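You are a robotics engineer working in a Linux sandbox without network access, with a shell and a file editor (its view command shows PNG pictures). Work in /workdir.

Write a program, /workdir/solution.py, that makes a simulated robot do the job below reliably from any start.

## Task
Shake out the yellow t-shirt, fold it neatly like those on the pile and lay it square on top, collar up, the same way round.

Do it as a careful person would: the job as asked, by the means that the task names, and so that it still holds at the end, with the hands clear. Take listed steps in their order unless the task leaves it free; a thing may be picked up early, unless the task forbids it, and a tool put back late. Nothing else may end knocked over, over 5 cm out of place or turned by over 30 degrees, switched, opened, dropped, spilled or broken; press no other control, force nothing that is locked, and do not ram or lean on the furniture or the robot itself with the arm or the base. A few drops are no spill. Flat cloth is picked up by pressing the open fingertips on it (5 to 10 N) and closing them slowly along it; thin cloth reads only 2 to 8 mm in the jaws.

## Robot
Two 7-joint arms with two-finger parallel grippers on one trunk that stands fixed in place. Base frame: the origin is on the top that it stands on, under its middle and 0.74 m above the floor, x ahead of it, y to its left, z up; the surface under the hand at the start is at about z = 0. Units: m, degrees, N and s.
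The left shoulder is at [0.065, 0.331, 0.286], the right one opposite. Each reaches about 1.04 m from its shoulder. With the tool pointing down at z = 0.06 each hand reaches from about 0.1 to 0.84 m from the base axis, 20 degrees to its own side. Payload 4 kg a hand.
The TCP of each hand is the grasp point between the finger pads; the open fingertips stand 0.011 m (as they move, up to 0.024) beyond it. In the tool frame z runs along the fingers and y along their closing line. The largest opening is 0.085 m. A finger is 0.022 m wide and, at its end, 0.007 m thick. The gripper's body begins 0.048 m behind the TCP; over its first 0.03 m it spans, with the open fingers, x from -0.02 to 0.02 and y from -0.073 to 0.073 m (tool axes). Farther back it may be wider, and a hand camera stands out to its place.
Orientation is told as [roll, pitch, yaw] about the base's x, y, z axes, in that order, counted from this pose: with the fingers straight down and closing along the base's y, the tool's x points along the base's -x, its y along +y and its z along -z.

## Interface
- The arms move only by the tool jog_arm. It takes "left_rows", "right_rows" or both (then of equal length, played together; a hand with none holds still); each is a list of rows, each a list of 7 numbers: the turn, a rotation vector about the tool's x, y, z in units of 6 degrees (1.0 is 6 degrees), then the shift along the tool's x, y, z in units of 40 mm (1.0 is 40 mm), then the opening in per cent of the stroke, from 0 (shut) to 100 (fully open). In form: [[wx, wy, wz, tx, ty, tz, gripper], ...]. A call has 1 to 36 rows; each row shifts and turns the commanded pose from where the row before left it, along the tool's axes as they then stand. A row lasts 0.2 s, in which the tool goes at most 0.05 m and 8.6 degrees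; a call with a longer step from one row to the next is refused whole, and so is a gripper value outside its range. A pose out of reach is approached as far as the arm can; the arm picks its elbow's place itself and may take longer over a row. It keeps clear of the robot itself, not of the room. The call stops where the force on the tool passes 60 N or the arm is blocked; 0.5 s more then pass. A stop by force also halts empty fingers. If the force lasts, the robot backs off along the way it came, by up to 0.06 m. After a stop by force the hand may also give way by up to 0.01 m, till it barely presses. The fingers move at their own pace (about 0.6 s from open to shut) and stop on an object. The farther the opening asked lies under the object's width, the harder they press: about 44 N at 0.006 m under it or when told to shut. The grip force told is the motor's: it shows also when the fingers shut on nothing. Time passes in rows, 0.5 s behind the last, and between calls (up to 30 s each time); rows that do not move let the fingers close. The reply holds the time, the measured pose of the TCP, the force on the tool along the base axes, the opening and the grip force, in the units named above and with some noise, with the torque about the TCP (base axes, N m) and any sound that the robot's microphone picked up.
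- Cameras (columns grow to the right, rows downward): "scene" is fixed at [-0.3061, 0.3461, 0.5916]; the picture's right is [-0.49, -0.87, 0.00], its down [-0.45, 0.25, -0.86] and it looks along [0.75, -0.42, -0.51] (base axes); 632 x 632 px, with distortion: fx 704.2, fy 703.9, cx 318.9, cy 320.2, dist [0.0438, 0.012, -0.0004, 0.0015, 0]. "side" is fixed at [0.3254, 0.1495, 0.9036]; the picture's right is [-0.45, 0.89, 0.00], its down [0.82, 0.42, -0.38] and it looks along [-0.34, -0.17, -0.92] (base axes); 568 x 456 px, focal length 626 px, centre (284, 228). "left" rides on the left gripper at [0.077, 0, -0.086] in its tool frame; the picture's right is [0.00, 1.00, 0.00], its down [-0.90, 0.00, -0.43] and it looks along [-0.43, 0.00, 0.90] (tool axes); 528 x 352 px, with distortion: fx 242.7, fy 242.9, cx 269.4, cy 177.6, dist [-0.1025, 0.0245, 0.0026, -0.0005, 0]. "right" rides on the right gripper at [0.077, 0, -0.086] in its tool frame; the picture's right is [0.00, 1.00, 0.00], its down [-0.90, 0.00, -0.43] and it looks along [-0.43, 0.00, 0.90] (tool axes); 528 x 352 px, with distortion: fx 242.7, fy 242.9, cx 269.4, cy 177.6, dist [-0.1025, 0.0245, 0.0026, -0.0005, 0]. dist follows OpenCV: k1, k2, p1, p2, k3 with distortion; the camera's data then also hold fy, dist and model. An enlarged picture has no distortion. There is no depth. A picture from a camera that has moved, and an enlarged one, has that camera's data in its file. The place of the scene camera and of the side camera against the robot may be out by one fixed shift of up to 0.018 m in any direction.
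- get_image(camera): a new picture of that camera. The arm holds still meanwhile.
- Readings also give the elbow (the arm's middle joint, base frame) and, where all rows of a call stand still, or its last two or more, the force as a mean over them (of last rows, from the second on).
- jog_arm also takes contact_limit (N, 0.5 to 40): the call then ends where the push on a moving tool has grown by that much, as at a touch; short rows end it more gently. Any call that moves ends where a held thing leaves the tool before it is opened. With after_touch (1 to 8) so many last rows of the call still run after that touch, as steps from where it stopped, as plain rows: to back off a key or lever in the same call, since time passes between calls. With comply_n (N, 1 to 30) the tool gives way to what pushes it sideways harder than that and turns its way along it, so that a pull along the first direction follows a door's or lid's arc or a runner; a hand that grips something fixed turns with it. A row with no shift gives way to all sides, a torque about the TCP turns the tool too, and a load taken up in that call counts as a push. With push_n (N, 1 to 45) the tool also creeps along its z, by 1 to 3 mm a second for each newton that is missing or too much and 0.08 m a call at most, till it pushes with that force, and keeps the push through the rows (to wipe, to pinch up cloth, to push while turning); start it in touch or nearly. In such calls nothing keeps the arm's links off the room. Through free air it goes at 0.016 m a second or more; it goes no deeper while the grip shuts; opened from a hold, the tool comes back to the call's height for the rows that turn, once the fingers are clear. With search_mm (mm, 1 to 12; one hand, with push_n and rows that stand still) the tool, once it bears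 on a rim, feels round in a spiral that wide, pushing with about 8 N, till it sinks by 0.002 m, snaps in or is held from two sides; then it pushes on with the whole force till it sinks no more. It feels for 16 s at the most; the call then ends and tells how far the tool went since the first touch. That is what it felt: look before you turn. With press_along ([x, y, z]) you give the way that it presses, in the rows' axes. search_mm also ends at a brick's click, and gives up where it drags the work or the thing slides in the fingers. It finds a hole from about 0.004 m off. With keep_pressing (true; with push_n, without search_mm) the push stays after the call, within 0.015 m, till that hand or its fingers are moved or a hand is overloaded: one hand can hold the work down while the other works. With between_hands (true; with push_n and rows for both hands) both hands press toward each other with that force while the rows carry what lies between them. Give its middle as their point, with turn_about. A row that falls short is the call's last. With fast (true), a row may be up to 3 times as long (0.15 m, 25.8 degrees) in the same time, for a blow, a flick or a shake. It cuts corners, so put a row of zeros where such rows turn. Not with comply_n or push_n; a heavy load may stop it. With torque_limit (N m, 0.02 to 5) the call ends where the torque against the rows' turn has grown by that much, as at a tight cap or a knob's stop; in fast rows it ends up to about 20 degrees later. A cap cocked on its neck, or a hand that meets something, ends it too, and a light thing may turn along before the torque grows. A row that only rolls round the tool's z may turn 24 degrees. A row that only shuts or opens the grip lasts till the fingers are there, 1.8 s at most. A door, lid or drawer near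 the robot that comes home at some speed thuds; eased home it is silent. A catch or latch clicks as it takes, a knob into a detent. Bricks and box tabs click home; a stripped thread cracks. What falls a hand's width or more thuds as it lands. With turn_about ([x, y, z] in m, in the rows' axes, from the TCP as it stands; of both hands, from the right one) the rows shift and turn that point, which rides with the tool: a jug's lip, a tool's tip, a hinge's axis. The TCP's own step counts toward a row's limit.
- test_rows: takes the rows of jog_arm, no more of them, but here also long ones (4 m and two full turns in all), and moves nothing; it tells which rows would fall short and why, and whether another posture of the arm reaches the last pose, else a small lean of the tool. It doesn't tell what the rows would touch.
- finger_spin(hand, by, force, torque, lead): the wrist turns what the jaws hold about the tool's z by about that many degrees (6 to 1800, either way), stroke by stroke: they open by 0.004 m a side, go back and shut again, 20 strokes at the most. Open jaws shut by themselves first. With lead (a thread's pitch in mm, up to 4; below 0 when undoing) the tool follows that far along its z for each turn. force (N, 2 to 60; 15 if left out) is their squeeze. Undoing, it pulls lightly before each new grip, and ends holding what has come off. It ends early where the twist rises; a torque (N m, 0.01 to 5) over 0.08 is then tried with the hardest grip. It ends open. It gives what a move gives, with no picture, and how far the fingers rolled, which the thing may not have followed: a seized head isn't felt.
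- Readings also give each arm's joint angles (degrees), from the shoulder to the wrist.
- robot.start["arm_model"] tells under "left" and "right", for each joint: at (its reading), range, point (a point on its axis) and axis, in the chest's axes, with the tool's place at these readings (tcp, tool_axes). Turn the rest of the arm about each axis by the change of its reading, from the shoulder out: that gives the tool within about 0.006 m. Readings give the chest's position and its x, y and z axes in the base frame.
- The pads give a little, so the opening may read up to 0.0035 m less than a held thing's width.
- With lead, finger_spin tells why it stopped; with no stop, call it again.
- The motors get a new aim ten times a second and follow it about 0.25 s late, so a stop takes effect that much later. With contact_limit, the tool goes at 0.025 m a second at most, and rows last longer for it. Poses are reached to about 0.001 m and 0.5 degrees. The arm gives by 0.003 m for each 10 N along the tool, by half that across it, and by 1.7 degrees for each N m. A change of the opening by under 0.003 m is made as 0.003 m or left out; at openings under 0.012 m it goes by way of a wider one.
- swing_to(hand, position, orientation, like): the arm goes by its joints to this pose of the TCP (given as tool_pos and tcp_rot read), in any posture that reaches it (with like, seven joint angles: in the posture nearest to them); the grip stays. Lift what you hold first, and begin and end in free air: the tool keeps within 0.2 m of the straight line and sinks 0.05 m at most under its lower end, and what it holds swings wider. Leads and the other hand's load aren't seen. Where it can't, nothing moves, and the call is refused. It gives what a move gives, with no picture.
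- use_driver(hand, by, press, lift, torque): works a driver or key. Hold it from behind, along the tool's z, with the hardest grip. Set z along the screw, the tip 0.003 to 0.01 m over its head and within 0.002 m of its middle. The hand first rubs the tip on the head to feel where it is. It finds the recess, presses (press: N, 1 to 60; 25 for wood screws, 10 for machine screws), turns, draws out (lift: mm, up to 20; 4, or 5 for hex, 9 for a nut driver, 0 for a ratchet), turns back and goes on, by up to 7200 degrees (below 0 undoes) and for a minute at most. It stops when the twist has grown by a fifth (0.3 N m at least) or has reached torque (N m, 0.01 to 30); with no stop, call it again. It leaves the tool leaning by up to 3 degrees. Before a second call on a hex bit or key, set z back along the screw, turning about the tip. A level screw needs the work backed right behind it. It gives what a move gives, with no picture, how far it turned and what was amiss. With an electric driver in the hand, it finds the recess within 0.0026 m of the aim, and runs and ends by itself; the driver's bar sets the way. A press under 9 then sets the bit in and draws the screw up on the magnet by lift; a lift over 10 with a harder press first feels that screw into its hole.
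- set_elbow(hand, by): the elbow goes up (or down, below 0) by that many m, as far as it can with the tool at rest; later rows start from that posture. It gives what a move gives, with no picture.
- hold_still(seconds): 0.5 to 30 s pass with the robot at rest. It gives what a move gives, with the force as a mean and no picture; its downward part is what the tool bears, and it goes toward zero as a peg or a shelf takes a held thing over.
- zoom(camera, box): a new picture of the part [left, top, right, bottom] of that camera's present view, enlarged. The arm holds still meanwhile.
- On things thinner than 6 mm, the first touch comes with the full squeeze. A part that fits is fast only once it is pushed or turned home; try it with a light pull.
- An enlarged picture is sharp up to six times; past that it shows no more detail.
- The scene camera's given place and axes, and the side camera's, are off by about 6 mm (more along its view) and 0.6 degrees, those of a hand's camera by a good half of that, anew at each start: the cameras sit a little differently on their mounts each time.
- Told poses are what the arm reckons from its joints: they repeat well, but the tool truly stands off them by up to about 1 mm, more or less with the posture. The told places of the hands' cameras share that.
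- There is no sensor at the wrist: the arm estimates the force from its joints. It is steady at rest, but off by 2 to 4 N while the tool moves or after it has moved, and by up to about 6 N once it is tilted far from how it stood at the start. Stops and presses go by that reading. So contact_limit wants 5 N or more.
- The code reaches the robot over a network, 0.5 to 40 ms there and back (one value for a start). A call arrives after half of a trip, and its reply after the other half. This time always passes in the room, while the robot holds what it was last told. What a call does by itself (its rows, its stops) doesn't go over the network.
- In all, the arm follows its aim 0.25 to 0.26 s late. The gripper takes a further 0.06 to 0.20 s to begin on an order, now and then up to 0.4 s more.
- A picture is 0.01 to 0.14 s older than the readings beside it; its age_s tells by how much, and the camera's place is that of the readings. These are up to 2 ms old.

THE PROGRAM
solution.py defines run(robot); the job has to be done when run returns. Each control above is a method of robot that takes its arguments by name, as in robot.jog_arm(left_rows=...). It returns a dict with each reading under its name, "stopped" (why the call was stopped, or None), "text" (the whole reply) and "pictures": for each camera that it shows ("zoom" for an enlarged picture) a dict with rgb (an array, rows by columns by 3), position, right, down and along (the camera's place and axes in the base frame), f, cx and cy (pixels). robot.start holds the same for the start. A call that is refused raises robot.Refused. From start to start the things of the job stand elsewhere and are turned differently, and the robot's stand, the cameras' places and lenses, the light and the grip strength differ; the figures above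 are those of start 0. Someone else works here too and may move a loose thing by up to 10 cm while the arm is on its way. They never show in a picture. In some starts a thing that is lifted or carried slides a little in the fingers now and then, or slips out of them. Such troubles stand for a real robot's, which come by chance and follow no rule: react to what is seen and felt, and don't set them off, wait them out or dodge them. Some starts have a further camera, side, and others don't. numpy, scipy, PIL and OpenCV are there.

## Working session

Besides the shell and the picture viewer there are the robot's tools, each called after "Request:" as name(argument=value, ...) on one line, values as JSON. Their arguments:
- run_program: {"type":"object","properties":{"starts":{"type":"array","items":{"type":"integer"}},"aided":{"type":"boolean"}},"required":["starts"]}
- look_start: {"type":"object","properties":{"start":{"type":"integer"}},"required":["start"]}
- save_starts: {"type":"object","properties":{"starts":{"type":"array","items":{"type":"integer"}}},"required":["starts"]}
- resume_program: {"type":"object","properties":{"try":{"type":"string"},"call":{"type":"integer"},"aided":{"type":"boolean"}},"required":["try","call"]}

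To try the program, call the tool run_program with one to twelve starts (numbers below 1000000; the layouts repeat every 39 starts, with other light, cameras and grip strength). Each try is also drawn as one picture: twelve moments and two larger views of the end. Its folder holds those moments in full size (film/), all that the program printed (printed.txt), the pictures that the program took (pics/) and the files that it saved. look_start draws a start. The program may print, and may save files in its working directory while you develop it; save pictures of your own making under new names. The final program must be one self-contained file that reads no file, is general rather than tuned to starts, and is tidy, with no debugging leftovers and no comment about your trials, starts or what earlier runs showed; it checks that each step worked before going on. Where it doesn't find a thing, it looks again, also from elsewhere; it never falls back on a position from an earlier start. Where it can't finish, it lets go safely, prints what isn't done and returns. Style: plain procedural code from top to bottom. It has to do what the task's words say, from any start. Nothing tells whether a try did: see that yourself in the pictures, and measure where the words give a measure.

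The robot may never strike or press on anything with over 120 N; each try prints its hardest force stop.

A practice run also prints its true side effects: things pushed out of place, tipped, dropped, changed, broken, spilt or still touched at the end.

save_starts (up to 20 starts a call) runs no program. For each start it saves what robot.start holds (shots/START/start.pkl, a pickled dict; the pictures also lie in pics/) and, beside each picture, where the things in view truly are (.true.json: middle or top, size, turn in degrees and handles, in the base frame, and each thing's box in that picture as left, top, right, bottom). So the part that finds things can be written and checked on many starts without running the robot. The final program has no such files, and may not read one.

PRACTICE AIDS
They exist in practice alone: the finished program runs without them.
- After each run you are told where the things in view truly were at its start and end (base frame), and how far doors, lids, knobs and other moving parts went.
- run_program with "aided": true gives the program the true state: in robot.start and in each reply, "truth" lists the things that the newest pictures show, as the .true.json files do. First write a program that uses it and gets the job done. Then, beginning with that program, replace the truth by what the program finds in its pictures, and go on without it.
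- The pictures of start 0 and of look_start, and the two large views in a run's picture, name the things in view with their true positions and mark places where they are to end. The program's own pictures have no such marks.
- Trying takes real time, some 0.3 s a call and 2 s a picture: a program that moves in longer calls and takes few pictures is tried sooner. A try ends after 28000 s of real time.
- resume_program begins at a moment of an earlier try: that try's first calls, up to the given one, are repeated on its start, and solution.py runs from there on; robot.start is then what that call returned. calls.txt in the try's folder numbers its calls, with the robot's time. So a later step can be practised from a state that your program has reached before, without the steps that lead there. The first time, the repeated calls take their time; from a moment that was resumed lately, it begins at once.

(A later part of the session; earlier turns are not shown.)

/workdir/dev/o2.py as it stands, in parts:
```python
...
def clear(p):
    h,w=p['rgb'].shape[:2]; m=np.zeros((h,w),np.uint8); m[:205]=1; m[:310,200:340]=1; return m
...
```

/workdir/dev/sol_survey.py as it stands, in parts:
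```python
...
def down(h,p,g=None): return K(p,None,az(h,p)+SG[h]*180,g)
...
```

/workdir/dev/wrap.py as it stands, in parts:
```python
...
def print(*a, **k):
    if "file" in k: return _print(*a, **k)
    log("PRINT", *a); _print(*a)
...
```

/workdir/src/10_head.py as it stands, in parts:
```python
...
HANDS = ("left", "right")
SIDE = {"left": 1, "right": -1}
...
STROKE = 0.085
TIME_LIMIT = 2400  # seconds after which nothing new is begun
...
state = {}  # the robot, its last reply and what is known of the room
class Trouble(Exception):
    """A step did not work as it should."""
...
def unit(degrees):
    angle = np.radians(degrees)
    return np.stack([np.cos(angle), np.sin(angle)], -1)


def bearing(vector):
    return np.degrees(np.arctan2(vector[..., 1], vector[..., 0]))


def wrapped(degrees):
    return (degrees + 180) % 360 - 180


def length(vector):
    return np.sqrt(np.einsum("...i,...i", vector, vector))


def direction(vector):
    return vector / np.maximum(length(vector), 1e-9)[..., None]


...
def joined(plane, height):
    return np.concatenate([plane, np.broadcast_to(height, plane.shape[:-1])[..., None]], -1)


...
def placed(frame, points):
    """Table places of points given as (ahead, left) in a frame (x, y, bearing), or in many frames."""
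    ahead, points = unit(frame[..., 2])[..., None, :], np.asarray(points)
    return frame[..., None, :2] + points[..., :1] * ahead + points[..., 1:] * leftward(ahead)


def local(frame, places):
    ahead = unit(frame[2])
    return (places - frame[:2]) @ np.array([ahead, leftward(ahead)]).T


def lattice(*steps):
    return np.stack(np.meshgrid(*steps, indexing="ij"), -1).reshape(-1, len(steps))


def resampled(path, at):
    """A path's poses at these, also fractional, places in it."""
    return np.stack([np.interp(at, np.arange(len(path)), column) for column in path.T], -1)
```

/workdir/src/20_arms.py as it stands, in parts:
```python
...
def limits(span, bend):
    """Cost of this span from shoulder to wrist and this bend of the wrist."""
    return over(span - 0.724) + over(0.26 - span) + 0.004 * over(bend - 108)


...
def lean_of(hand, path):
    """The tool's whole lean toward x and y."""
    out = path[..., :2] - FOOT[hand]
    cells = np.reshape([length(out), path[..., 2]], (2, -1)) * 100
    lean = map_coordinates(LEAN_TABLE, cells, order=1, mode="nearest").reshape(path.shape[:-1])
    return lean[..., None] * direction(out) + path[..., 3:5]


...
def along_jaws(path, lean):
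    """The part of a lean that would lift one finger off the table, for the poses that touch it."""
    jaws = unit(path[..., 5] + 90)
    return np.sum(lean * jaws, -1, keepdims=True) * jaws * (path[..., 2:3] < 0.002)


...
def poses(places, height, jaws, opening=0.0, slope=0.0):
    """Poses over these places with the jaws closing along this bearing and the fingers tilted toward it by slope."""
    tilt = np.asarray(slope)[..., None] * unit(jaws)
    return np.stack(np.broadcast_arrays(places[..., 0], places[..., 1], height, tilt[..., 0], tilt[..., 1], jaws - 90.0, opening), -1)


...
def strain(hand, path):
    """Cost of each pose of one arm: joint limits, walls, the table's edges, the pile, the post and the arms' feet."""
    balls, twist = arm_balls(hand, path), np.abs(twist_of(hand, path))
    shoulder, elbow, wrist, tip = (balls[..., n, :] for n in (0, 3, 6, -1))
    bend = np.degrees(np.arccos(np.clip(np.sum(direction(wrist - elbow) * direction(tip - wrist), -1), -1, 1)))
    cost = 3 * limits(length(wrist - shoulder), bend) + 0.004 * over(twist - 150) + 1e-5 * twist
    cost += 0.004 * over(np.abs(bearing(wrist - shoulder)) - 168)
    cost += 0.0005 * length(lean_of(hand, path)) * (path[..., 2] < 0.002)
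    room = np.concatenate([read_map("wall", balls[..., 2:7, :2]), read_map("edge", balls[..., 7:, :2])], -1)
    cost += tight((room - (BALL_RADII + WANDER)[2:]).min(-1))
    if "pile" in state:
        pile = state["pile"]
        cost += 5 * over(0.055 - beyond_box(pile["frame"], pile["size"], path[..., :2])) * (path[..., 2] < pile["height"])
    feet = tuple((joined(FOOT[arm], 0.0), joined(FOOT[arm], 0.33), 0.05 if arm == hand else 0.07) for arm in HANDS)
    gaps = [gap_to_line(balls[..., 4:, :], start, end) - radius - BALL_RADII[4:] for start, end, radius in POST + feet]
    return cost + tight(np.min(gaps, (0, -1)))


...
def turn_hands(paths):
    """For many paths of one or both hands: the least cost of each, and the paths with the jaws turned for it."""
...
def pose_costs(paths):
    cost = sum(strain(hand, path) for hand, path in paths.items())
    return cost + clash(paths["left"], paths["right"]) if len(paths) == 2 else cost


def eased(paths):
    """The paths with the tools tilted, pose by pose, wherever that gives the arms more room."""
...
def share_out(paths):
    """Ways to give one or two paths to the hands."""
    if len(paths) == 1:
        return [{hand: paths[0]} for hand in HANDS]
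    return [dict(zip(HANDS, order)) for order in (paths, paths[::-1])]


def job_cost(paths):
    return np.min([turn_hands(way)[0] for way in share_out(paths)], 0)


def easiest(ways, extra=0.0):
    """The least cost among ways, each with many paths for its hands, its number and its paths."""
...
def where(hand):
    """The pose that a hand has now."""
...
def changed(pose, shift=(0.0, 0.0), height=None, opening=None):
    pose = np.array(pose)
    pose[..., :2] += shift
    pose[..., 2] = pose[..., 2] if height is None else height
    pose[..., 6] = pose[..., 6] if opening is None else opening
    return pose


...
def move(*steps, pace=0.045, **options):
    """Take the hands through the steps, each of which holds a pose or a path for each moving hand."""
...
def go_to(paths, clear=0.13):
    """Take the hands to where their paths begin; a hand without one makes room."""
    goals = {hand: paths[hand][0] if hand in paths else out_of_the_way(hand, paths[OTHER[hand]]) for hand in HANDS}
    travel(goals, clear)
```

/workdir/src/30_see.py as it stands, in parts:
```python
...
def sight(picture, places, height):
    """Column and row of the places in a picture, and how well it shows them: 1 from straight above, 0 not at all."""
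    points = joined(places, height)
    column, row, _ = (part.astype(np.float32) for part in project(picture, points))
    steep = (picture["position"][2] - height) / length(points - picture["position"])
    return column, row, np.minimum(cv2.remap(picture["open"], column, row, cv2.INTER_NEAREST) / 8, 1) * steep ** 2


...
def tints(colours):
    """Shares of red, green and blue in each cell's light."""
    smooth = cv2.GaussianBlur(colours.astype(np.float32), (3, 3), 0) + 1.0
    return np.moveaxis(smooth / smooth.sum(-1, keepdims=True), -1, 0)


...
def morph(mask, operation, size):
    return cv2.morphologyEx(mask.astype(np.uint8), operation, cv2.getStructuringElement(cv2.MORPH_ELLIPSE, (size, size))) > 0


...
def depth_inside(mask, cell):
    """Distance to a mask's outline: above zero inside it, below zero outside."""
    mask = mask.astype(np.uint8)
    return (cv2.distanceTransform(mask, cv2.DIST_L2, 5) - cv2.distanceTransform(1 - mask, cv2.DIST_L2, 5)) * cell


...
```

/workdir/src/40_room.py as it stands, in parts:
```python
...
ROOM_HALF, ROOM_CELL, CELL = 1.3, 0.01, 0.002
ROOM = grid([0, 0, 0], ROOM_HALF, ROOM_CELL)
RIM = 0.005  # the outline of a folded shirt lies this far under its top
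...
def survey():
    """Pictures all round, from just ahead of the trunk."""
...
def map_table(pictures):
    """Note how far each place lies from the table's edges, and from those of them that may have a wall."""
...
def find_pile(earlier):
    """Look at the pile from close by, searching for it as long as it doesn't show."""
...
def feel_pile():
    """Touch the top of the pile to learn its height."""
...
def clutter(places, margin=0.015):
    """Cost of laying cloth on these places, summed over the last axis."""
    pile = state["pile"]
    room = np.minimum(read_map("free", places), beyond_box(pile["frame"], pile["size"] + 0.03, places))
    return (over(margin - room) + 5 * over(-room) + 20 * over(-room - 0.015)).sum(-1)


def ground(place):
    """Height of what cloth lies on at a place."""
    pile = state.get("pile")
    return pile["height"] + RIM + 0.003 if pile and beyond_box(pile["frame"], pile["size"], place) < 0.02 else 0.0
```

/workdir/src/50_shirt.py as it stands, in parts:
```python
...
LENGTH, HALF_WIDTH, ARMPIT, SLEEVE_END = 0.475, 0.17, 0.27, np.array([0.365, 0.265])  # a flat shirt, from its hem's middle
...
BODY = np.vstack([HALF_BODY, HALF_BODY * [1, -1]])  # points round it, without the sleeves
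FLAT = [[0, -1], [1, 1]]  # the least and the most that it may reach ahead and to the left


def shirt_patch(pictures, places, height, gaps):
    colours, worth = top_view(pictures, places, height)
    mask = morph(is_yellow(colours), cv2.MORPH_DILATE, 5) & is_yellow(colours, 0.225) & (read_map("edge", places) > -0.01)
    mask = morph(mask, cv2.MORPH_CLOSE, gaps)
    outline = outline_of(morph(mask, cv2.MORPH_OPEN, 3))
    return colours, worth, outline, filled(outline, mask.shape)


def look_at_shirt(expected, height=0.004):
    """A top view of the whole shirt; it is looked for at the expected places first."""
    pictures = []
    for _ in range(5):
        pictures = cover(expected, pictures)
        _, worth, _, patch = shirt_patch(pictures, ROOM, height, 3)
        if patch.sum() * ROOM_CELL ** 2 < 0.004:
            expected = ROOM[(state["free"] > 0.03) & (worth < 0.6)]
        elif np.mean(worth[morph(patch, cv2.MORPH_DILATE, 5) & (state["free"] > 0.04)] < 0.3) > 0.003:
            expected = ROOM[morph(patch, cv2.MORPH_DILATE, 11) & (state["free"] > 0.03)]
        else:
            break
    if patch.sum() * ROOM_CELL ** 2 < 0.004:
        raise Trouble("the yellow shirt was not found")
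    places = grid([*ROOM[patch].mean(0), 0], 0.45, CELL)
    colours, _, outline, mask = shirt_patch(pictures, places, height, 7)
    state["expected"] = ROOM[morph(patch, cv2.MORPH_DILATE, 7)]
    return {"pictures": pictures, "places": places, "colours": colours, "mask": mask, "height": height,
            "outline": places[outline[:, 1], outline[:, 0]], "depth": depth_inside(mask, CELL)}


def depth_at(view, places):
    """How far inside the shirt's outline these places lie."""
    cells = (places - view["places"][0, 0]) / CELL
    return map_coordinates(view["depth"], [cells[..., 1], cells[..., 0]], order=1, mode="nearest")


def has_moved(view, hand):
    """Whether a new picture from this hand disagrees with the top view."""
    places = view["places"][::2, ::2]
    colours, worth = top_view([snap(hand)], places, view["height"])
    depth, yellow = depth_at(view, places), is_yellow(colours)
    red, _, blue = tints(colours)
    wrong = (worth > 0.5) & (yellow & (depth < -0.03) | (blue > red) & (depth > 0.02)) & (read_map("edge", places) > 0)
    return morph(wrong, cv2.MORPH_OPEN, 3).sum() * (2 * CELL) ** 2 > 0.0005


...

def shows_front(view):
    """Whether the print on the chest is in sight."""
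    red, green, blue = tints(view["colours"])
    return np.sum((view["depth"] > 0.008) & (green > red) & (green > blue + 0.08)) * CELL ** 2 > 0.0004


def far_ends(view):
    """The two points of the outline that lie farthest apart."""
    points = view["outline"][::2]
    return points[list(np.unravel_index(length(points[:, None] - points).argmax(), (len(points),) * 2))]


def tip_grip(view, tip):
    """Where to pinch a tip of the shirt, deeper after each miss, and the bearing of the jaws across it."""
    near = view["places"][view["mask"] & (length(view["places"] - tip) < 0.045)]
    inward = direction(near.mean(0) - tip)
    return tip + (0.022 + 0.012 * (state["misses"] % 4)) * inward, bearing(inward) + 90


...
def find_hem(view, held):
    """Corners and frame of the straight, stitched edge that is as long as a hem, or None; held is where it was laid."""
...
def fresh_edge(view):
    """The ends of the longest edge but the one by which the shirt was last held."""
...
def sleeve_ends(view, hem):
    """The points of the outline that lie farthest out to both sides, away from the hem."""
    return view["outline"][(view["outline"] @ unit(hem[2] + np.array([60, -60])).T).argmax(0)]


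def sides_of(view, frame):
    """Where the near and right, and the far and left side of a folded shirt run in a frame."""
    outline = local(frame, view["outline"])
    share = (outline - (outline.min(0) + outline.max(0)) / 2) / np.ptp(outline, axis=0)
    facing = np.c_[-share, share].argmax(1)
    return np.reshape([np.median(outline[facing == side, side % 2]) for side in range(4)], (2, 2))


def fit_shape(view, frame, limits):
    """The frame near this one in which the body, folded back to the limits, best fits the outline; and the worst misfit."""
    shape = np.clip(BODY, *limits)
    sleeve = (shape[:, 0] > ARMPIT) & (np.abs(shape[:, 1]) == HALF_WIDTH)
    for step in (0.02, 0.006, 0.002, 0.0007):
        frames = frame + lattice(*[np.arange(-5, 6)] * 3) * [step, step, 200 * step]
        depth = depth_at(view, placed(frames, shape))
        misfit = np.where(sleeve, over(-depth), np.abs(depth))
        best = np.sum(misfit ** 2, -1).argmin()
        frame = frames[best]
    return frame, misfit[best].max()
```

View /workdir/v/a.png

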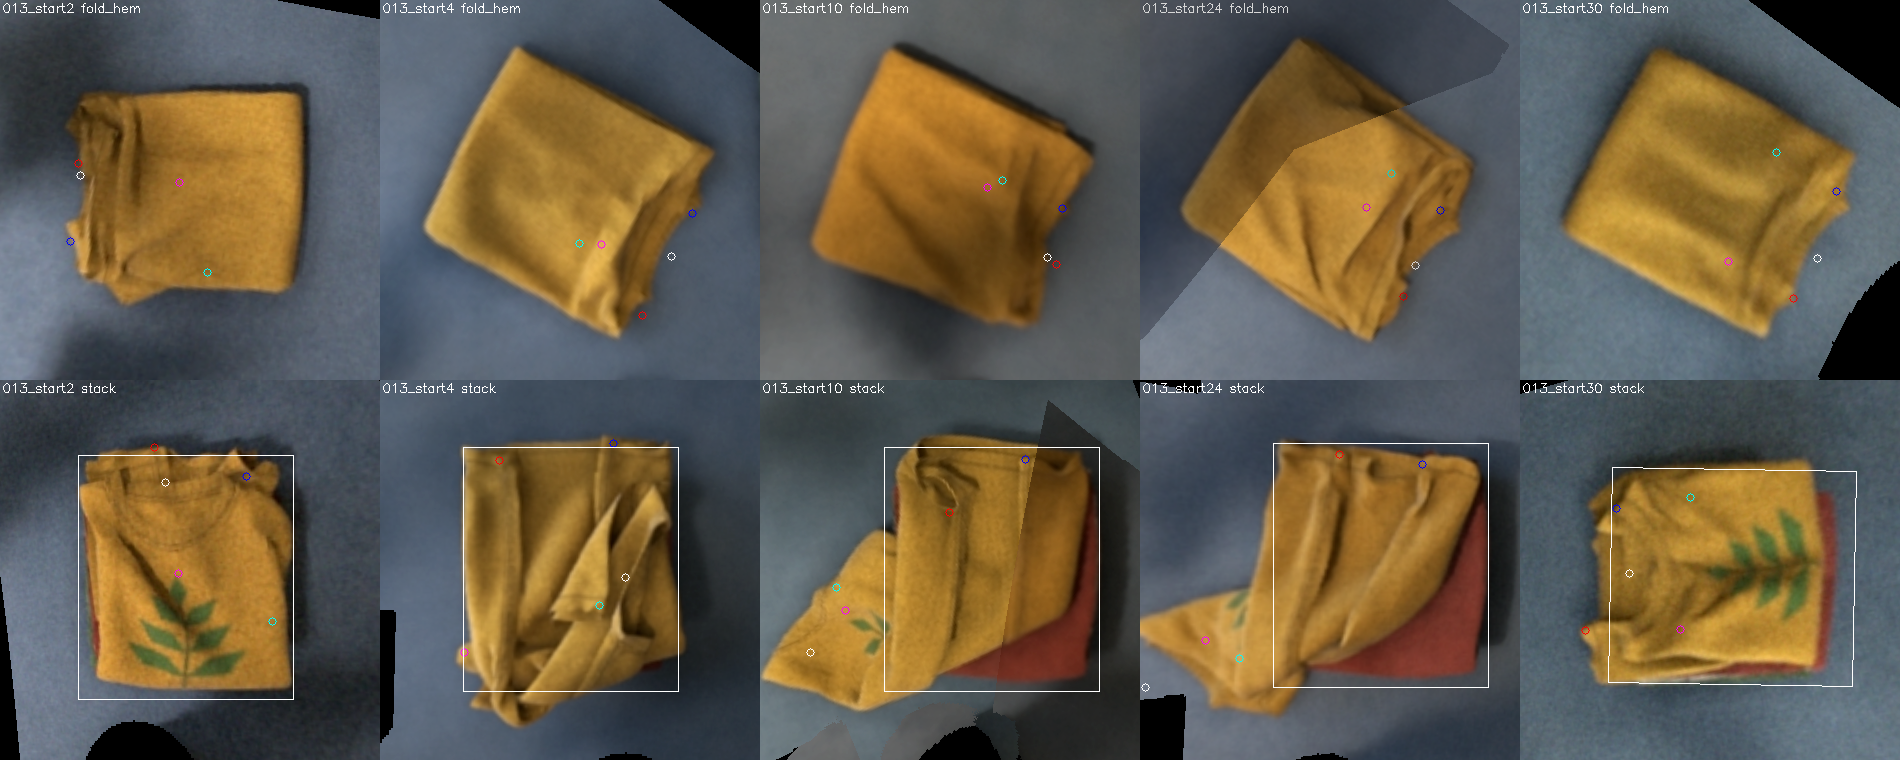

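```bash
cd /workdir && python3 - <<'EOF'
import re
def sub(path, old, new, count=1):
    s = open(path).read()
    assert old in s, (path, old)
    open(path, "w").write(s.replace(old, new, count))

A = "src/20_arms.py"
sub(A, "return np.sum(lean * jaws, -1, keepdims=True) * jaws * (path[..., 2:3] < 0.002)", "return np.sum(lean * jaws, -1, keepdims=True) * jaws * (path[..., 2:3] < 0.01)")
sub(A, "cost = 3 * limits(", "cost = 8 * limits(")
sub(A, "* (path[..., 2] < 0.002)", "* (path[..., 2] < 0.01)")

S = "src/50_shirt.py"
sub(S, "FLAT = [[0, -1], [1, 1]]  # the least and the most that it may reach ahead and to the left\n",
       "FLAT = [[0, -1], [1, 1]]  # the least and the most that it may reach ahead and to the left\nFRINGE = 0.004  # an outline runs this far outside the cloth\n")
sub(S, '''"outline": places[outline[:, 1], outline[:, 0]], "depth": depth_inside(mask, CELL)}''',
       '''"outline": places[outline[:, 1], outline[:, 0]], "depth": depth_inside(mask, CELL), "area": mask.sum() * CELL ** 2}''')
sub(S, "(yellow & (depth < -0.03) |", "(yellow & (depth < -0.035) |")
sub(S, "(2 * CELL) ** 2 > 0.0005", "(2 * CELL) ** 2 > 0.0015")
sub(S, '''def shows_front(view):
    """Whether the print on the chest is in sight."""
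    red, green, blue = tints(view["colours"])
    return np.sum((view["depth"] > 0.008) & (green > red) & (green > blue + 0.08)) * CELL ** 2 > 0.0004
''', '''def chest_print(view):
    """The middle of the print on the chest, or None if it is not in sight."""
    red, green, blue = tints(view["colours"])
    printed = (view["depth"] > 0.008) & (green > red) & (green > blue + 0.08)
    return view["places"][printed].mean(0) if printed.sum() * CELL ** 2 > 0.0004 else None
''')
sub(S, '''def sides_of(view, frame):''', '''def sleeve_reach(view, frame):
    """How far the left and the right sleeve reach out from the shirt's middle."""
    outline = local(frame, view["outline"])
    return (outline[outline[:, 0] > ARMPIT - 0.05, 1:] * [1, -1]).max(0) - FRINGE


def sides_of(view, frame):''')
sub(S, "depth = depth_at(view, placed(frames, shape))\n", "depth = depth_at(view, placed(frames, shape)) - FRINGE\n")
EOF
cat > src/60_handle.py <<'EOF'
# ---------------------------------------------------------------- taking and leaving cloth

BITE, SWEEP, DRAG = 0.03, 0.035, 0.08  # grip inside an edge; stroke on letting go; how far laid cloth is drawn taut
EDGE_SLOPE = 4.0  # at an edge the fingers point into the cloth, so that the outer one scrapes along the table
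ONE_LAYER, TWO_LAYERS = 0.0008, 0.0019  # the least that the jaws read on them


def holds(hand, least=ONE_LAYER):
    return state["opening"][hand] == 0 and state["reply"][hand + "_grip_width"] > least


def check_hold(hands):
    if not all(holds(hand) for hand in hands):
        raise Trouble("the cloth is not in the fingers")


def within_reach(paths):
    fine = {hand: resampled(path, np.linspace(0, len(path) - 1, 3 * len(path) - 2)) for hand, path in paths.items()}
    if pose_costs(fine).max() > 0.15:
        raise Trouble("the arms have no room for the next step")
    return paths


def pinch(paths, opening, least=ONE_LAYER, outward=(0.0, 0.0), view=None):
    """Pinch the cloth where the paths begin. With outward, the inner finger stays and the outer one sweeps in."""
    def stage(above, gap):
        half, stages = gap / 200 * STROKE, {}
        for hand, (pose, *_) in paths.items():
            dip = np.abs(unit(pose[5] + np.array([90, 0])) @ np.radians(lean_of(hand, pose))) @ [0.7 * half, 0.008]
            stages[hand] = changed(pose, np.multiply(outward, half), pose[2] + above + dip, gap)
        return stages

    go_to({hand: np.vstack([stage(0.12, opening)[hand], path]) for hand, path in paths.items()})
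    if view is not None and has_moved(view, next(iter(paths))):
        raise Trouble("the shirt has been moved")
    closing = [stage(-0.001 + 0.0002 * (n % 2), gap) for n, gap in enumerate(np.linspace(opening, 0, 6)[1:])]
    move(stage(0.008, opening), stage(-0.001, opening), stage(-0.0012, opening), *closing, stage(-0.0005, 0))
    if not all(holds(hand, least) for hand in paths):
        state["misses"] += 1
        move(*[stage(0.002, gap) for gap in np.linspace(0, opening, 4)[1:]], stage(0.003, opening), stage(0.12, opening))
        raise Trouble("the fingers did not get hold of the cloth")
    state["misses"] = 0


def release(hands, onward, opening=50.0):
    """Open while going on a little, so that the inner finger strokes the held edge flat, and rise."""
    now = {hand: where(hand) for hand in hands}
    move(*[{hand: changed(now[hand], share * np.array(onward), opening=gap) for hand in hands}
           for share, gap in ((0.05, opening / 2), (0.25, opening), (0.5, opening), (0.75, opening), (1, opening))],
         {hand: changed(now[hand], onward, now[hand][2] + 0.1, opening) for hand in hands})


def shake(hands, stroke):
    now = {hand: where(hand) for hand in hands}
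    move(*[{hand: now[hand] + np.r_[np.multiply(stroke, way), 0, 0, 0, 0] for hand in hands} for way in (1, -1, 1, -1, 0, 0, 0)],
         pace=0.14, fast=True)
    check_hold(hands)


def open_up(hand):
    now = where(hand)
    move(*[{hand: changed(now, height=now[2] + 0.002 * n, opening=60)} for n in range(1, 5)],
         {hand: changed(now, height=max(now[2] + 0.01, 0.18), opening=60)})


def let_go():
    """Put down whatever is still held, in a line or else where it hangs, and take the hands up."""
    for attempt in range(4):
        aloft = [hand for hand in HANDS if holds(hand) and where(hand)[2] > 0.16][:1]
        try:
            for hand in HANDS:
                if hand not in aloft or attempt == 3:
                    open_up(hand)
            if aloft and attempt < 2:
                lay_in_line(aloft[0])
            elif aloft and attempt == 2:
                move({aloft[0]: changed(where(aloft[0]), height=0.15)})
                open_up(aloft[0])
            return
        except Trouble as trouble:
            print("while letting go:", trouble)


# ---------------------------------------------------------------- spreading the shirt out

RAKE_OPENING, RAKE_HEIGHT, RAKE_TURN = 40.0, 0.004, 0.0


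def free_frames(footprint, most):
    """Frames in which a footprint has the most room on the table, and what each costs."""
    spots = ROOM[::2, ::2].reshape(-1, 2)
    spots = spots[(clutter(spots[:, None]) == 0) & (length(spots - [0.2, 0]) < 0.6)]
    frames = joined(spots[:, None].repeat(36, 1), np.arange(-180.0, 180.0, 10.0)).reshape(-1, 3)
    cost = clutter(placed(frames, footprint))
    good = np.flatnonzero(cost <= np.sort(cost)[min(most // 3, len(cost) - 1)] + 0.02)
    good = state["dice"].permutation(good)[:most]
    return frames[good], cost[good]


def grip_cost(frames, points, turn=0.0):
    """Cost of pinching the cloth at one or two points of each frame, with the jaws turned this far from its bearing."""
    return job_cost([poses(placed(frames, [point]), 0.0, frames[:, 2:] + turn) for point in points])


def lay_in_line(hand):
    """Hang the shirt from one hand, shake it and lay it down in a line, so that its lowest tip lies clear."""
    frames, cost = free_frames(lattice(np.arange(-0.04, 0.56, 0.07), [-0.08, 0, 0.08]), 900)
    ahead, heights = np.array([[0.55, 0.62], [0.64, 0.6], [0.58, 0.5], [0.45, 0.375], [0.32, 0.25], [0.16, 0.135], [0, 0.025], [-SWEEP, 0.025]]).T
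    paths = poses(placed(frames, np.c_[ahead, 0 * ahead]), heights, frames[:, 2:])
    _, number, paths = easiest([{hand: paths}], cost + grip_cost(frames, [[0, 0], [0.55, 0]], 90))
    frame, path = frames[number], within_reach(paths)[hand]
    move({hand: changed(where(hand), height=max(where(hand)[2], 0.25))})
    go_to({hand: path}, 0.35)
    shake([hand], (0, 0, 0.05))
    state["holds"].append("tip")
    state["laid"], state["expected"] = frame, placed(frame, lattice(np.arange(-0.05, 0.56, 0.04), np.linspace(-0.1, 0.1, 5)))
    move({hand: path[1:-1]})
    release([hand], -SWEEP * unit(frame[2]))


def take_tip(view):
    """Pinch the end of the shirt that hung lowest when it was last held; tell with which hand."""
    outline = view["outline"]
    away = local(state["laid"], outline)[:, 0] if state["holds"] else length(outline - outline.mean(0))
    numbers = np.arange(away.argmax() % 12, len(away), 12)
    grips = [tip_grip(view, tip) for tip in outline[numbers]]
    paths = np.array([[poses(place, ground(place), jaws + turn)] for place, jaws in grips for turn in (0, -30, 30)])
    paths = within_reach(easiest(share_out([paths]), (np.array([0, 0.01, 0.01]) - away[numbers, None]).ravel())[2])
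    pinch(paths, 50)
    return next(iter(paths))


def across_of(vector):
    """Bearing from the right hand to the left one, counted so that the arms don't cross between two of them."""
    return (bearing(vector) + 90) % 360 - 90


def laying(frames, left, right, side, gap, hang, slope=0.0):
    """Paths that lift two grips, pass the place for shaking and lay the shirt down in each of the frames.

    The left hand ends on this side of the frames, the hands this far apart; the shirt hangs down this far.
    """
    middle, before, apart = (left[0] + right[0]) / 2, across_of(left[0] - right[0]), length(left[0] - right[0])
    ahead = np.array([hang / 2, hang + DRAG, hang + DRAG - 0.04, hang - 0.08, hang / 2, hang / 4, 0, -SWEEP])
    heights = np.array([0, 0.14, 0.34, hang + 0.1, hang + 0.04, hang - 0.04, hang - 0.08, hang / 2, hang / 4, 0.012, 0.012])
    lay, share = placed(frames, np.c_[ahead + BITE, 0 * ahead]), np.r_[0, 0, 0.5, np.ones(8)]
    middles = np.concatenate([middle + share[:3, None] * (lay[:, :1] - middle), lay], 1)
    turn = share * (across_of(unit(frames[:, 2:] + 90 * side)) - before)
    halves = unit(before + turn) * np.r_[apart, [min(apart, gap) - 0.025] * 2, [gap] * 8][:, None] / 2
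    return {hand: poses(middles + SIDE[hand] * halves, heights + np.r_[[ground(place)] * 2, np.zeros(9)], jaws + turn, 0.0, slope * (1 - share))
            for hand, (place, jaws) in zip(HANDS, (left, right))}


def spaced(paths, gap):
    """The paths of both hands, this far apart."""
    across = (paths["left"] - paths["right"])[:, :2]
    return {hand: changed(path, SIDE[hand] * (gap * direction(across) - across) / 2) for hand, path in paths.items()}


def stretch():
    """Draw the hands apart until the cloth is taut; tell how far apart they may then be."""
    across = direction((where("left") - where("right"))[:2])
    move({hand: changed(where(hand), SIDE[hand] * 0.09 * across) for hand in HANDS}, contact_limit=5)
    check_hold(HANDS)
    return length((where("left") - where("right"))[:2]) - 0.012


def shake_and_lay(paths, frame, hang):
    """Lift what the hands hold, stretch it, shake it out and lay it down in the frame."""
    slack, planned = length(paths["left"][2:4, :2] - paths["right"][2:4, :2])
    state["laid"], state["expected"] = frame, placed(frame, lattice(np.arange(-0.02, hang + 0.07, 0.04), np.linspace(-0.27, 0.27, 13)))
    move({hand: path[1:4] for hand, path in spaced(paths, slack).items()})
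    paths = eased(spaced({hand: path[3:] for hand, path in paths.items()}, min(stretch(), planned + 0.05)))
    move({hand: path[0] for hand, path in paths.items()})
    shake(HANDS, np.r_[0.04 * unit(frame[2]), 0.02])
    move({hand: path[1:-1] for hand, path in paths.items()})
    check_hold(HANDS)
    release(HANDS, -SWEEP * unit(frame[2]))


def lay_by_tips(view, tips, hang=0.38):
    """Shake the shirt out by two points of its outline and lay it down where the next grips can be reached."""
    grips = [tip_grip(view, tip) for tip in tips]
    gap = min(length(grips[0][0] - grips[1][0]) + 0.05, 0.52)
    footprint = np.vstack([lattice([0, 0.1], np.linspace(-gap / 2, gap / 2, 7)), lattice([0.2, 0.3, hang], [-0.15, 0, 0.15])])
    frames, cost = free_frames(footprint, 500)
    cost = 0.5 * cost + grip_cost(frames, [[0.35, 0.16], [0.35, -0.16]])
    cost += sum(0.5 * grip_cost(frames, [[0, side * gap / 2], [0.3, -side * 0.1]], 90) for side in (1, -1))
    ways = [laying(frames, *order, side, gap, hang) for order in (grips, grips[::-1]) for side in (1, -1)]
    _, number, paths = easiest(ways, cost)
    pinch(within_reach(paths), 50)
    state["holds"].append("tips")
    shake_and_lay(paths, frames[number], hang)


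def lay_by_hem(view, corners, hem):
    """Shake the shirt out by the corners of its hem and lay it the other side up, where it can be folded."""
    deeper = 0.006 * (state["misses"] % 3)
    grips = [(placed(np.r_[corner, hem[2]], [[BITE + deeper, -side * (0.02 + deeper)]])[0], hem[2])
             for corner, side in zip(corners, (1, -1))]
    frames, cost = state["flat places"]
    ways = [laying(frames, *grips[::order], -order, 0.3, LENGTH - BITE, EDGE_SLOPE) for order in (1, -1)]
    _, number, paths = easiest(ways, cost)
    pinch(within_reach(paths), 50, TWO_LAYERS, -unit(hem[2]), view)
    state["holds"].append("hem")
    shake_and_lay(paths, frames[number], LENGTH - BITE)


def stroke_sleeve(frame, side, reach):
    """Stroke outward over a sleeve that reaches only this far, as its end lies folded back."""
    start = 2 * reach - SLEEVE_END[1] - 0.03
    places = placed(frame, np.array([[0.375, start], [0.375, start], [0.35, 0.28], [0.35, 0.28]]) * [1, side])
    path = poses(places, np.array([0.1, RAKE_HEIGHT, RAKE_HEIGHT, 0.1]), frame[2] + RAKE_TURN, RAKE_OPENING)
    paths = within_reach(easiest(share_out([path[None]]))[2])
    go_to(paths, 0.1)
    move({hand: path[1:] for hand, path in paths.items()}, pace=0.03)


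def lies_flat(view, hem):
    """The shirt's frame if its body lies flat, else None."""
    frame, misfit = fit_shape(view, hem, FLAT)
    return frame if misfit < min(0.011 + 0.001 * state["holds"].count("hem"), 0.02) else None


def lay_anew(view, hem, is_flat, failures):
    """Take the shirt by the best hold that its outline offers, shake it and lay it down."""
    done = state["holds"]
    bunched = done[-1:] == ["tip"] and done[-3:] != ["tip"] * 3 and length(np.subtract(*far_ends(view))) < 0.46
    doubled = done[-2:] == ["tip", "tips"] and view["area"] < 0.075
    stuck = hem is None and done[-3:] == ["tips"] * 3 or not is_flat and "tip" not in done[-8:]
    if len(done) < 2 or failures > 2 or bunched or doubled or stuck:
        lay_in_line(take_tip(view))
    elif hem is None:
        lay_by_tips(view, far_ends(view) if done[-1] == "tip" else fresh_edge(view))
    elif failures == 2:
        lay_by_tips(view, hem[0], LENGTH - BITE)
    elif is_flat or done[-2:] != ["hem"] * 2:
        lay_by_hem(view, *hem)
    else:
        lay_by_tips(view, sleeve_ends(view, hem[1]))


def spread_out():
    """Hang and lay the shirt until it has been shaken and lies flat on its front; give its view and frame."""
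    done, failures, strokes = state["holds"], 0, 0
    while state["reply"]["t"] < TIME_LIMIT and failures < 8:
        try:
            view, hem = look_at_shirt(state["expected"]), None
            if done and done[-1] != "tip" and view["area"] > 0.115:
                hem = find_hem(view, state["laid"][:2] if done[-1] == "hem" else None)
            frame = None if hem is None else lies_flat(view, hem[1])
            reach = None if frame is None else sleeve_reach(view, frame)
            wanted = 0.24 if done.count("hem") < 3 else HALF_WIDTH + 0.015
            if frame is not None and reach.min() < 0.24 and strokes < 2:
                strokes += 1
                for side, out in zip((1, -1), reach):
                    if out < 0.24:
                        stroke_sleeve(frame, side, out)
            elif frame is not None and reach.min() >= wanted and chest_print(view) is None:
                return view, frame
            else:
                lay_anew(view, hem, frame is not None, failures)
                failures, strokes = 0, 0
        except Trouble as trouble:
            print("trying again:", trouble)
            failures += 1
            let_go()
    raise Trouble("the shirt could not be spread out")


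EOF
cat > src/70_fold.py <<'EOF'
# ---------------------------------------------------------------- folding

SHOULDERS, HEM_GOAL, TAKE_UP = 0.459, 0.45, 0.006  # from the hem: the shoulders, and where it comes to lie; cloth lost in a fold
PARCEL_BITE, PARCEL_GRIPS, PARCEL_SLOPE, ALL_LAYERS = 0.045, 0.08, 12.0, 0.005  # taking the folded shirt by its open end
PARCEL_DRAG, PARCEL_DROP, PARCEL_SWEEP, PARCEL_SPREAD = 0.015, 0.022, 0.03, 0.004  # laying it on the pile


def leaning_apart(paths):
    """Tilt two hands that work close together so that their wrists stand farther apart than their fingers."""
    apart = paths[0][..., :2] - paths[1][..., :2]
    for path, sign in zip(paths, (-1, 1)):
        path[..., 3:5] += sign * 7 * direction(apart) * (length(apart) < 0.22)[..., None]
    return paths


def folding(frames, starts, ends, layers, shares=np.linspace(0, 1, 9)):
    """For each grip a path over an arc from its start to its end, both given in the frames."""
    paths = []
    for start, end in zip(starts, ends):
        places = placed(frames, start + (1 - np.cos(np.pi * shares))[:, None] / 2 * (end - start))
        heights = 0.4 * length(end - start) * np.sin(np.pi * shares) + layers * shares
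        paths.append(poses(places, heights, frames[:, 2:] + bearing(end - start), 0.0, EDGE_SLOPE * (1 - shares)))
    return leaning_apart(paths)


def side_fold(points, side, bite=BITE):
    """Starts and ends of the grips inside two points of the outline that turn one side in."""
    starts = np.array(points) - [0, side * bite]
    return starts, starts * [1, -1] + [0, side * (state["pile"]["size"][1] + 2 * TAKE_UP)]


def hem_fold(hem, right, left, bite=BITE):
    """Starts and ends of the grips that bring the hem up to the shoulders."""
    starts = np.array([[hem + bite, left - 0.025], [hem + bite, right + 0.025]])
    return starts, starts * [-1, 1] + [hem + HEM_GOAL, 0]


def carrying(frames, hang, parcel):
    """Ways to lift a parcel of this length by grips beside the frames and to lay it on the pile the other way up."""
    pile, arc = state["pile"], np.radians([90, 70, 50, 30, 0])
    top = pile["height"] + RIM
    ahead = np.r_[-PARCEL_DRAG, hang * np.cos(arc) - PARCEL_DRAG * np.sin(arc), hang + PARCEL_SWEEP] - parcel / 2
    heights = np.r_[0, 0.08, hang, [top + hang + 0.04] * 4, top + np.maximum(hang * np.sin(arc), PARCEL_DROP), top + PARCEL_DROP]
    lift, lay = placed(frames, [[0, 0], [-0.02, 0], [-hang / 2, 0]]), placed(pile["frame"], np.c_[ahead, 0 * ahead])
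    share, aloft = np.r_[0, 0, 0, 0.25, 0.5, 0.75, np.ones(7)], np.r_[0, 0.5, np.ones(11)]
    between = lift[:, -1:] + share[3:6, None] * (lay[0] - lift[:, -1:])
    middles, ways = np.concatenate([lift, between, np.broadcast_to(lay, (len(frames), 7, 2))], 1), []
    for more in (0, 360, -360):
        jaws = frames[:, 2:] + share * (wrapped(pile["frame"][2] - frames[:, 2:] - 180) + more)
        halves = (PARCEL_GRIPS + PARCEL_SPREAD * aloft[:, None]) * unit(jaws + 90)
        ways += share_out(leaning_apart([poses(middles + side * halves, heights, jaws, 0.0, PARCEL_SLOPE * (aloft - 1)) for side in (1, -1)]))
    return ways


def flat_places():
    """Frames in which the flat shirt has room and both hands can fold it and carry it off, and what each costs."""
    body = lattice(np.linspace(-0.02, LENGTH, 8), np.linspace(-HALF_WIDTH, HALF_WIDTH, 6))
    frames, cost = free_frames(np.vstack([body, lattice([0.28, SLEEVE_END[0]], [-0.25, 0.25]), [[LENGTH + 0.04, 0]]]), 1500)
    half = state["pile"]["size"][1] / 2
    folds = [side_fold([[0.022, side * HALF_WIDTH], SLEEVE_END * [1, side]], side) for side in (1, -1)]
    cost = cost + grip_cost(frames, [[BITE, 0.15], [BITE, -0.15]])
    for starts, ends in folds + [hem_fold(0.0, -half, half)]:
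        cost += 2 * job_cost(folding(frames, starts, ends, 0.0, np.array([0.0, 1.0])))
    best = np.argsort(cost)[:500]
    grips = joined(placed(frames[best], [[SHOULDERS - PARCEL_BITE, 0]])[:, 0], frames[best, 2])
    carry = np.min([turn_hands(way)[0] for way in carrying(grips, SHOULDERS / 2 - PARCEL_BITE, SHOULDERS / 2)], 0)
    return frames[best], cost[best] + 0.4 * carry


def fold_over(view, frame, starts, ends, layers):
    paths = within_reach(easiest(share_out(folding(frame[None], starts, ends, layers)))[2])
    onward = direction(np.subtract(*placed(frame, [ends[0], starts[0]])))
    pinch(paths, 52, TWO_LAYERS, -onward, view)
    move({hand: path[1:] for hand, path in paths.items()}, pace=0.035)
    check_hold(HANDS)
    release(HANDS, SWEEP * onward)


def fold_side(view, frame, side):
    outline = local(frame, view["outline"])
    hem, sleeve = (max(outline[np.abs(outline[:, 0] - at) < within], key=lambda point: side * point[1])
                   for at, within in ((0.03, 0.015), (SLEEVE_END[0], 0.08)))
    fold_over(view, frame, *side_fold([[0.022, hem[1]], sleeve], side, BITE + 0.006 * (state["misses"] % 3)), 0.014)


def fold_hem(view, frame):
    outline = local(frame, view["outline"])
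    lower = outline[outline[:, 0] < 0.06]
    hem = np.median(lower[np.abs(lower[:, 1]) < 0.09, 0])
    fold_over(view, frame, *hem_fold(hem, lower[:, 1].min(), lower[:, 1].max(), BITE + 0.006 * (state["misses"] % 3)), 0.022)


def stack(view, frame):
    """Carry the parcel onto the pile."""
    find_pile([])
    (near, right), (far, left) = sides_of(view, frame)
    outline = local(frame, view["outline"]) - [0, (left + right) / 2]
    edge = min(outline[np.abs(outline[:, 1] - side * PARCEL_GRIPS) < 0.008, 0].max() for side in (1, -1))
    grips = np.r_[placed(frame, [[edge - PARCEL_BITE, (left + right) / 2]])[0], frame[2]]
    paths = within_reach(easiest(carrying(grips[None], edge - PARCEL_BITE - near, far - near))[2])
    pinch(paths, 78, ALL_LAYERS, unit(frame[2]), view)
    move({hand: path[1:7] for hand, path in paths.items()}, pace=0.035)
    check_hold(HANDS)
    state["expected"] = ROOM[length(ROOM - state["pile"]["frame"][:2]) < 0.17]
    move({hand: path[7:-1] for hand, path in paths.items()}, pace=0.025)
    release(HANDS, PARCEL_SWEEP * unit(state["pile"]["frame"][2]))


def fold_and_stack(view, frame):
    """Fold both sides and then the lower half onto the shirt's back, checking each fold, and stack the parcel."""
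    half = state["pile"]["size"][1] / 2
    shapes = [FLAT, [[0, -1], [1, half]], [[0, -half], [1, half]], [[HEM_GOAL / 2, -half], [1, half]]]
    made = 0
    for _ in range(10):
        try:
            if made == 3:
                return stack(view, frame)
            if made == 2:
                fold_hem(view, frame)
            else:
                fold_side(view, frame, 1 - 2 * made)
        except Trouble as trouble:
            print("trying again:", trouble)
            let_go()
        view = look_at_shirt(state["expected"], 0.008 + 0.002 * made)
        fits = [fit_shape(view, frame, shape) for shape in shapes[made:made + 2]]
        best = np.argmin([misfit for _, misfit in fits])
        (frame, misfit), made = fits[best], made + best
        if misfit > 0.026:
            break
    raise Trouble("the shirt could not be folded and stacked")


def check_stack():
    """Make sure that the shirt lies square on the pile, with its chest up and its collar at the right end."""
    pile = state["pile"]
    view = look_at_shirt(state["expected"], pile["height"] + 0.015)
    sides, outline, mark = sides_of(view, pile["frame"]), local(pile["frame"], view["outline"]), chest_print(view)
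    if max(np.abs(sides - [[-0.5], [0.5]] * pile["size"]).max(), np.abs(sides[1] - sides[0] - pile["size"]).max()) > 0.022:
        raise Trouble("the shirt does not lie square on the pile")
    if np.max([sides[0] - outline.min(0), outline.max(0) - sides[1]]) > 0.018:
        raise Trouble("a part of the shirt sticks out")
    if mark is None or length(local(pile["frame"], mark) - [-0.06, 0]) > 0.04:
        raise Trouble("the collar does not show in the middle on top")


# ---------------------------------------------------------------- the job

def get_bearings():
    """Learn where the table, the pile and the shirt are, and where there is room for folding."""
    pictures = survey()
    map_table(pictures)
    find_pile(pictures)
    feel_pile()
    find_pile([])
    state["expected"] = ROOM[morph(shirt_patch(pictures, ROOM, 0.03, 3)[3], cv2.MORPH_DILATE, 7)]
    state["flat places"] = flat_places()


def run(robot):
    state.update(robot=robot, reply=robot.start, model=robot.start["arm_model"], opening=dict.fromkeys(HANDS, 100.0),
                 dice=np.random.default_rng(0), misses=0)
    for _ in range(6):
        state["holds"] = []
        try:
            if "flat places" not in state:
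                get_bearings()
            fold_and_stack(*spread_out())
            check_stack()
            print("The yellow shirt lies folded on the pile.")
            return
        except Trouble as trouble:
            print("not done:", trouble)
            let_go()
        if state["reply"]["t"] > TIME_LIMIT:
            break
    print("The job is not done: the yellow shirt does not lie neatly folded on the pile.")
EOF
cat dev/load.py; cat dev/t5.py
```

```text
import glob,pickle,time,json,sys
sys.path.insert(0,'/workdir/dev'); import kin
for _f in sorted(glob.glob('/workdir/src/*.py')): exec(compile(open(_f).read(),_f,'exec'))
np.set_printoptions(precision=3,suppress=True,linewidth=200)
def survey_pics(s):
    d=pickle.load(open(f'/workdir/shots/{s}/start.pkl','rb')); state.update(model=d['arm_model'],reply=dict(d),opening={'left':100,'right':100})
    pics=[with_open_view(d['pictures'][h],h) for h in HANDS]
    shots=pickle.load(open(f'/workdir/runs/007_start{s}/shots.pkl','rb'))
    for i,(h,r) in enumerate(shots):
        sg=1 if d[h+'_joint angles'][6]>0 else -1; j7=(120*sg,0,-120*sg)[i%3]
        q2,q4,q6,_=posture(0.277,0.426,0.)
        state['reply'][h+'_joint angles']=[40.6,q2,0,q4,0,q6,j7]
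        pics.append(with_open_view(r['pictures'][h],h))
    return pics
def upright(im): return np.ascontiguousarray(im.transpose(1,0,2)[::-1,::-1])
exec(open('/workdir/dev/t3.py').read().split("if __name__")[0])
LAY.update({22:(0.297,-0.42,0),8:(0.297,-0.32,0),24:(0.347,-0.42,0),9:(-0.16,-0.5,-45),23:(0.97,0.047,90),30:(0.87,0.047,90)})
SHAPE=np.array([[0,.17],[.27,.17],[.28,.22],[.365,.265],[.43,.16],[.475,.05],[.475,-.05],[.43,-.16],[.365,-.265],[.28,-.22],[.27,-.17],[0,-.17]])
state['holds']=[]; ims=[]
for s,P in LAY.items():
    if len(sys.argv)>1 and str(s) not in sys.argv[1:]: continue
    true_room(P); state['pile']['size']=np.array([0.232,0.213]); t=time.time(); frames,cost=flat_places(); t1=time.time()-t
    im,px=canvas()
    for side,col in ((1,(255,255,0)),(-1,(0,255,0))):
        grips=[(np.array([0.35,0.15]),0.),(np.array([0.35,-0.15]),0.)]
        ways=[laying(frames,*grips[::o],side*o,0.3,LENGTH-BITE) for o in (1,-1)]
        c,n,paths=easiest(ways,cost); f=frames[n]; out=[pose_costs(paths).max()]
        half=0.1065
        for (a,b),lay in [(side_fold([[0.022, sd * HALF_WIDTH], SLEEVE_END * [1, sd]], sd),0.014) for sd in (1,-1)]+[(hem_fold(0,-half,half),0.022)]:
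            out.append(pose_costs(easiest(share_out(folding(f[None],a,b,lay)))[2]).max())
        g=np.r_[placed(f,[[SHOULDERS-0.04,0]])[0],f[2]]
        pc=pose_costs(easiest(carrying(g[None],0.19,0.24))[2])
        print(s,f,'clutter %.2f'%clutter(placed(f,SHAPE)),'lay/folds',np.round(out,2),'carry',pc.round(2),'%.0f %.0f'%(t1,time.time()-t))
        cv2.polylines(im,[px(placed(f,SHAPE))],True,col,1)
    im=upright(im); cv2.putText(im,str(s),(5,25),0,0.8,(255,255,255),2); ims.append(cv2.resize(im,(320,320),interpolation=cv2.INTER_AREA))
while len(ims)%6: ims.append(ims[0]*0)
cv2.imwrite('v/a.png',np.vstack([np.hstack(ims[i:i+6]) for i in range(0,len(ims),6)])[:,:,::-1])
```

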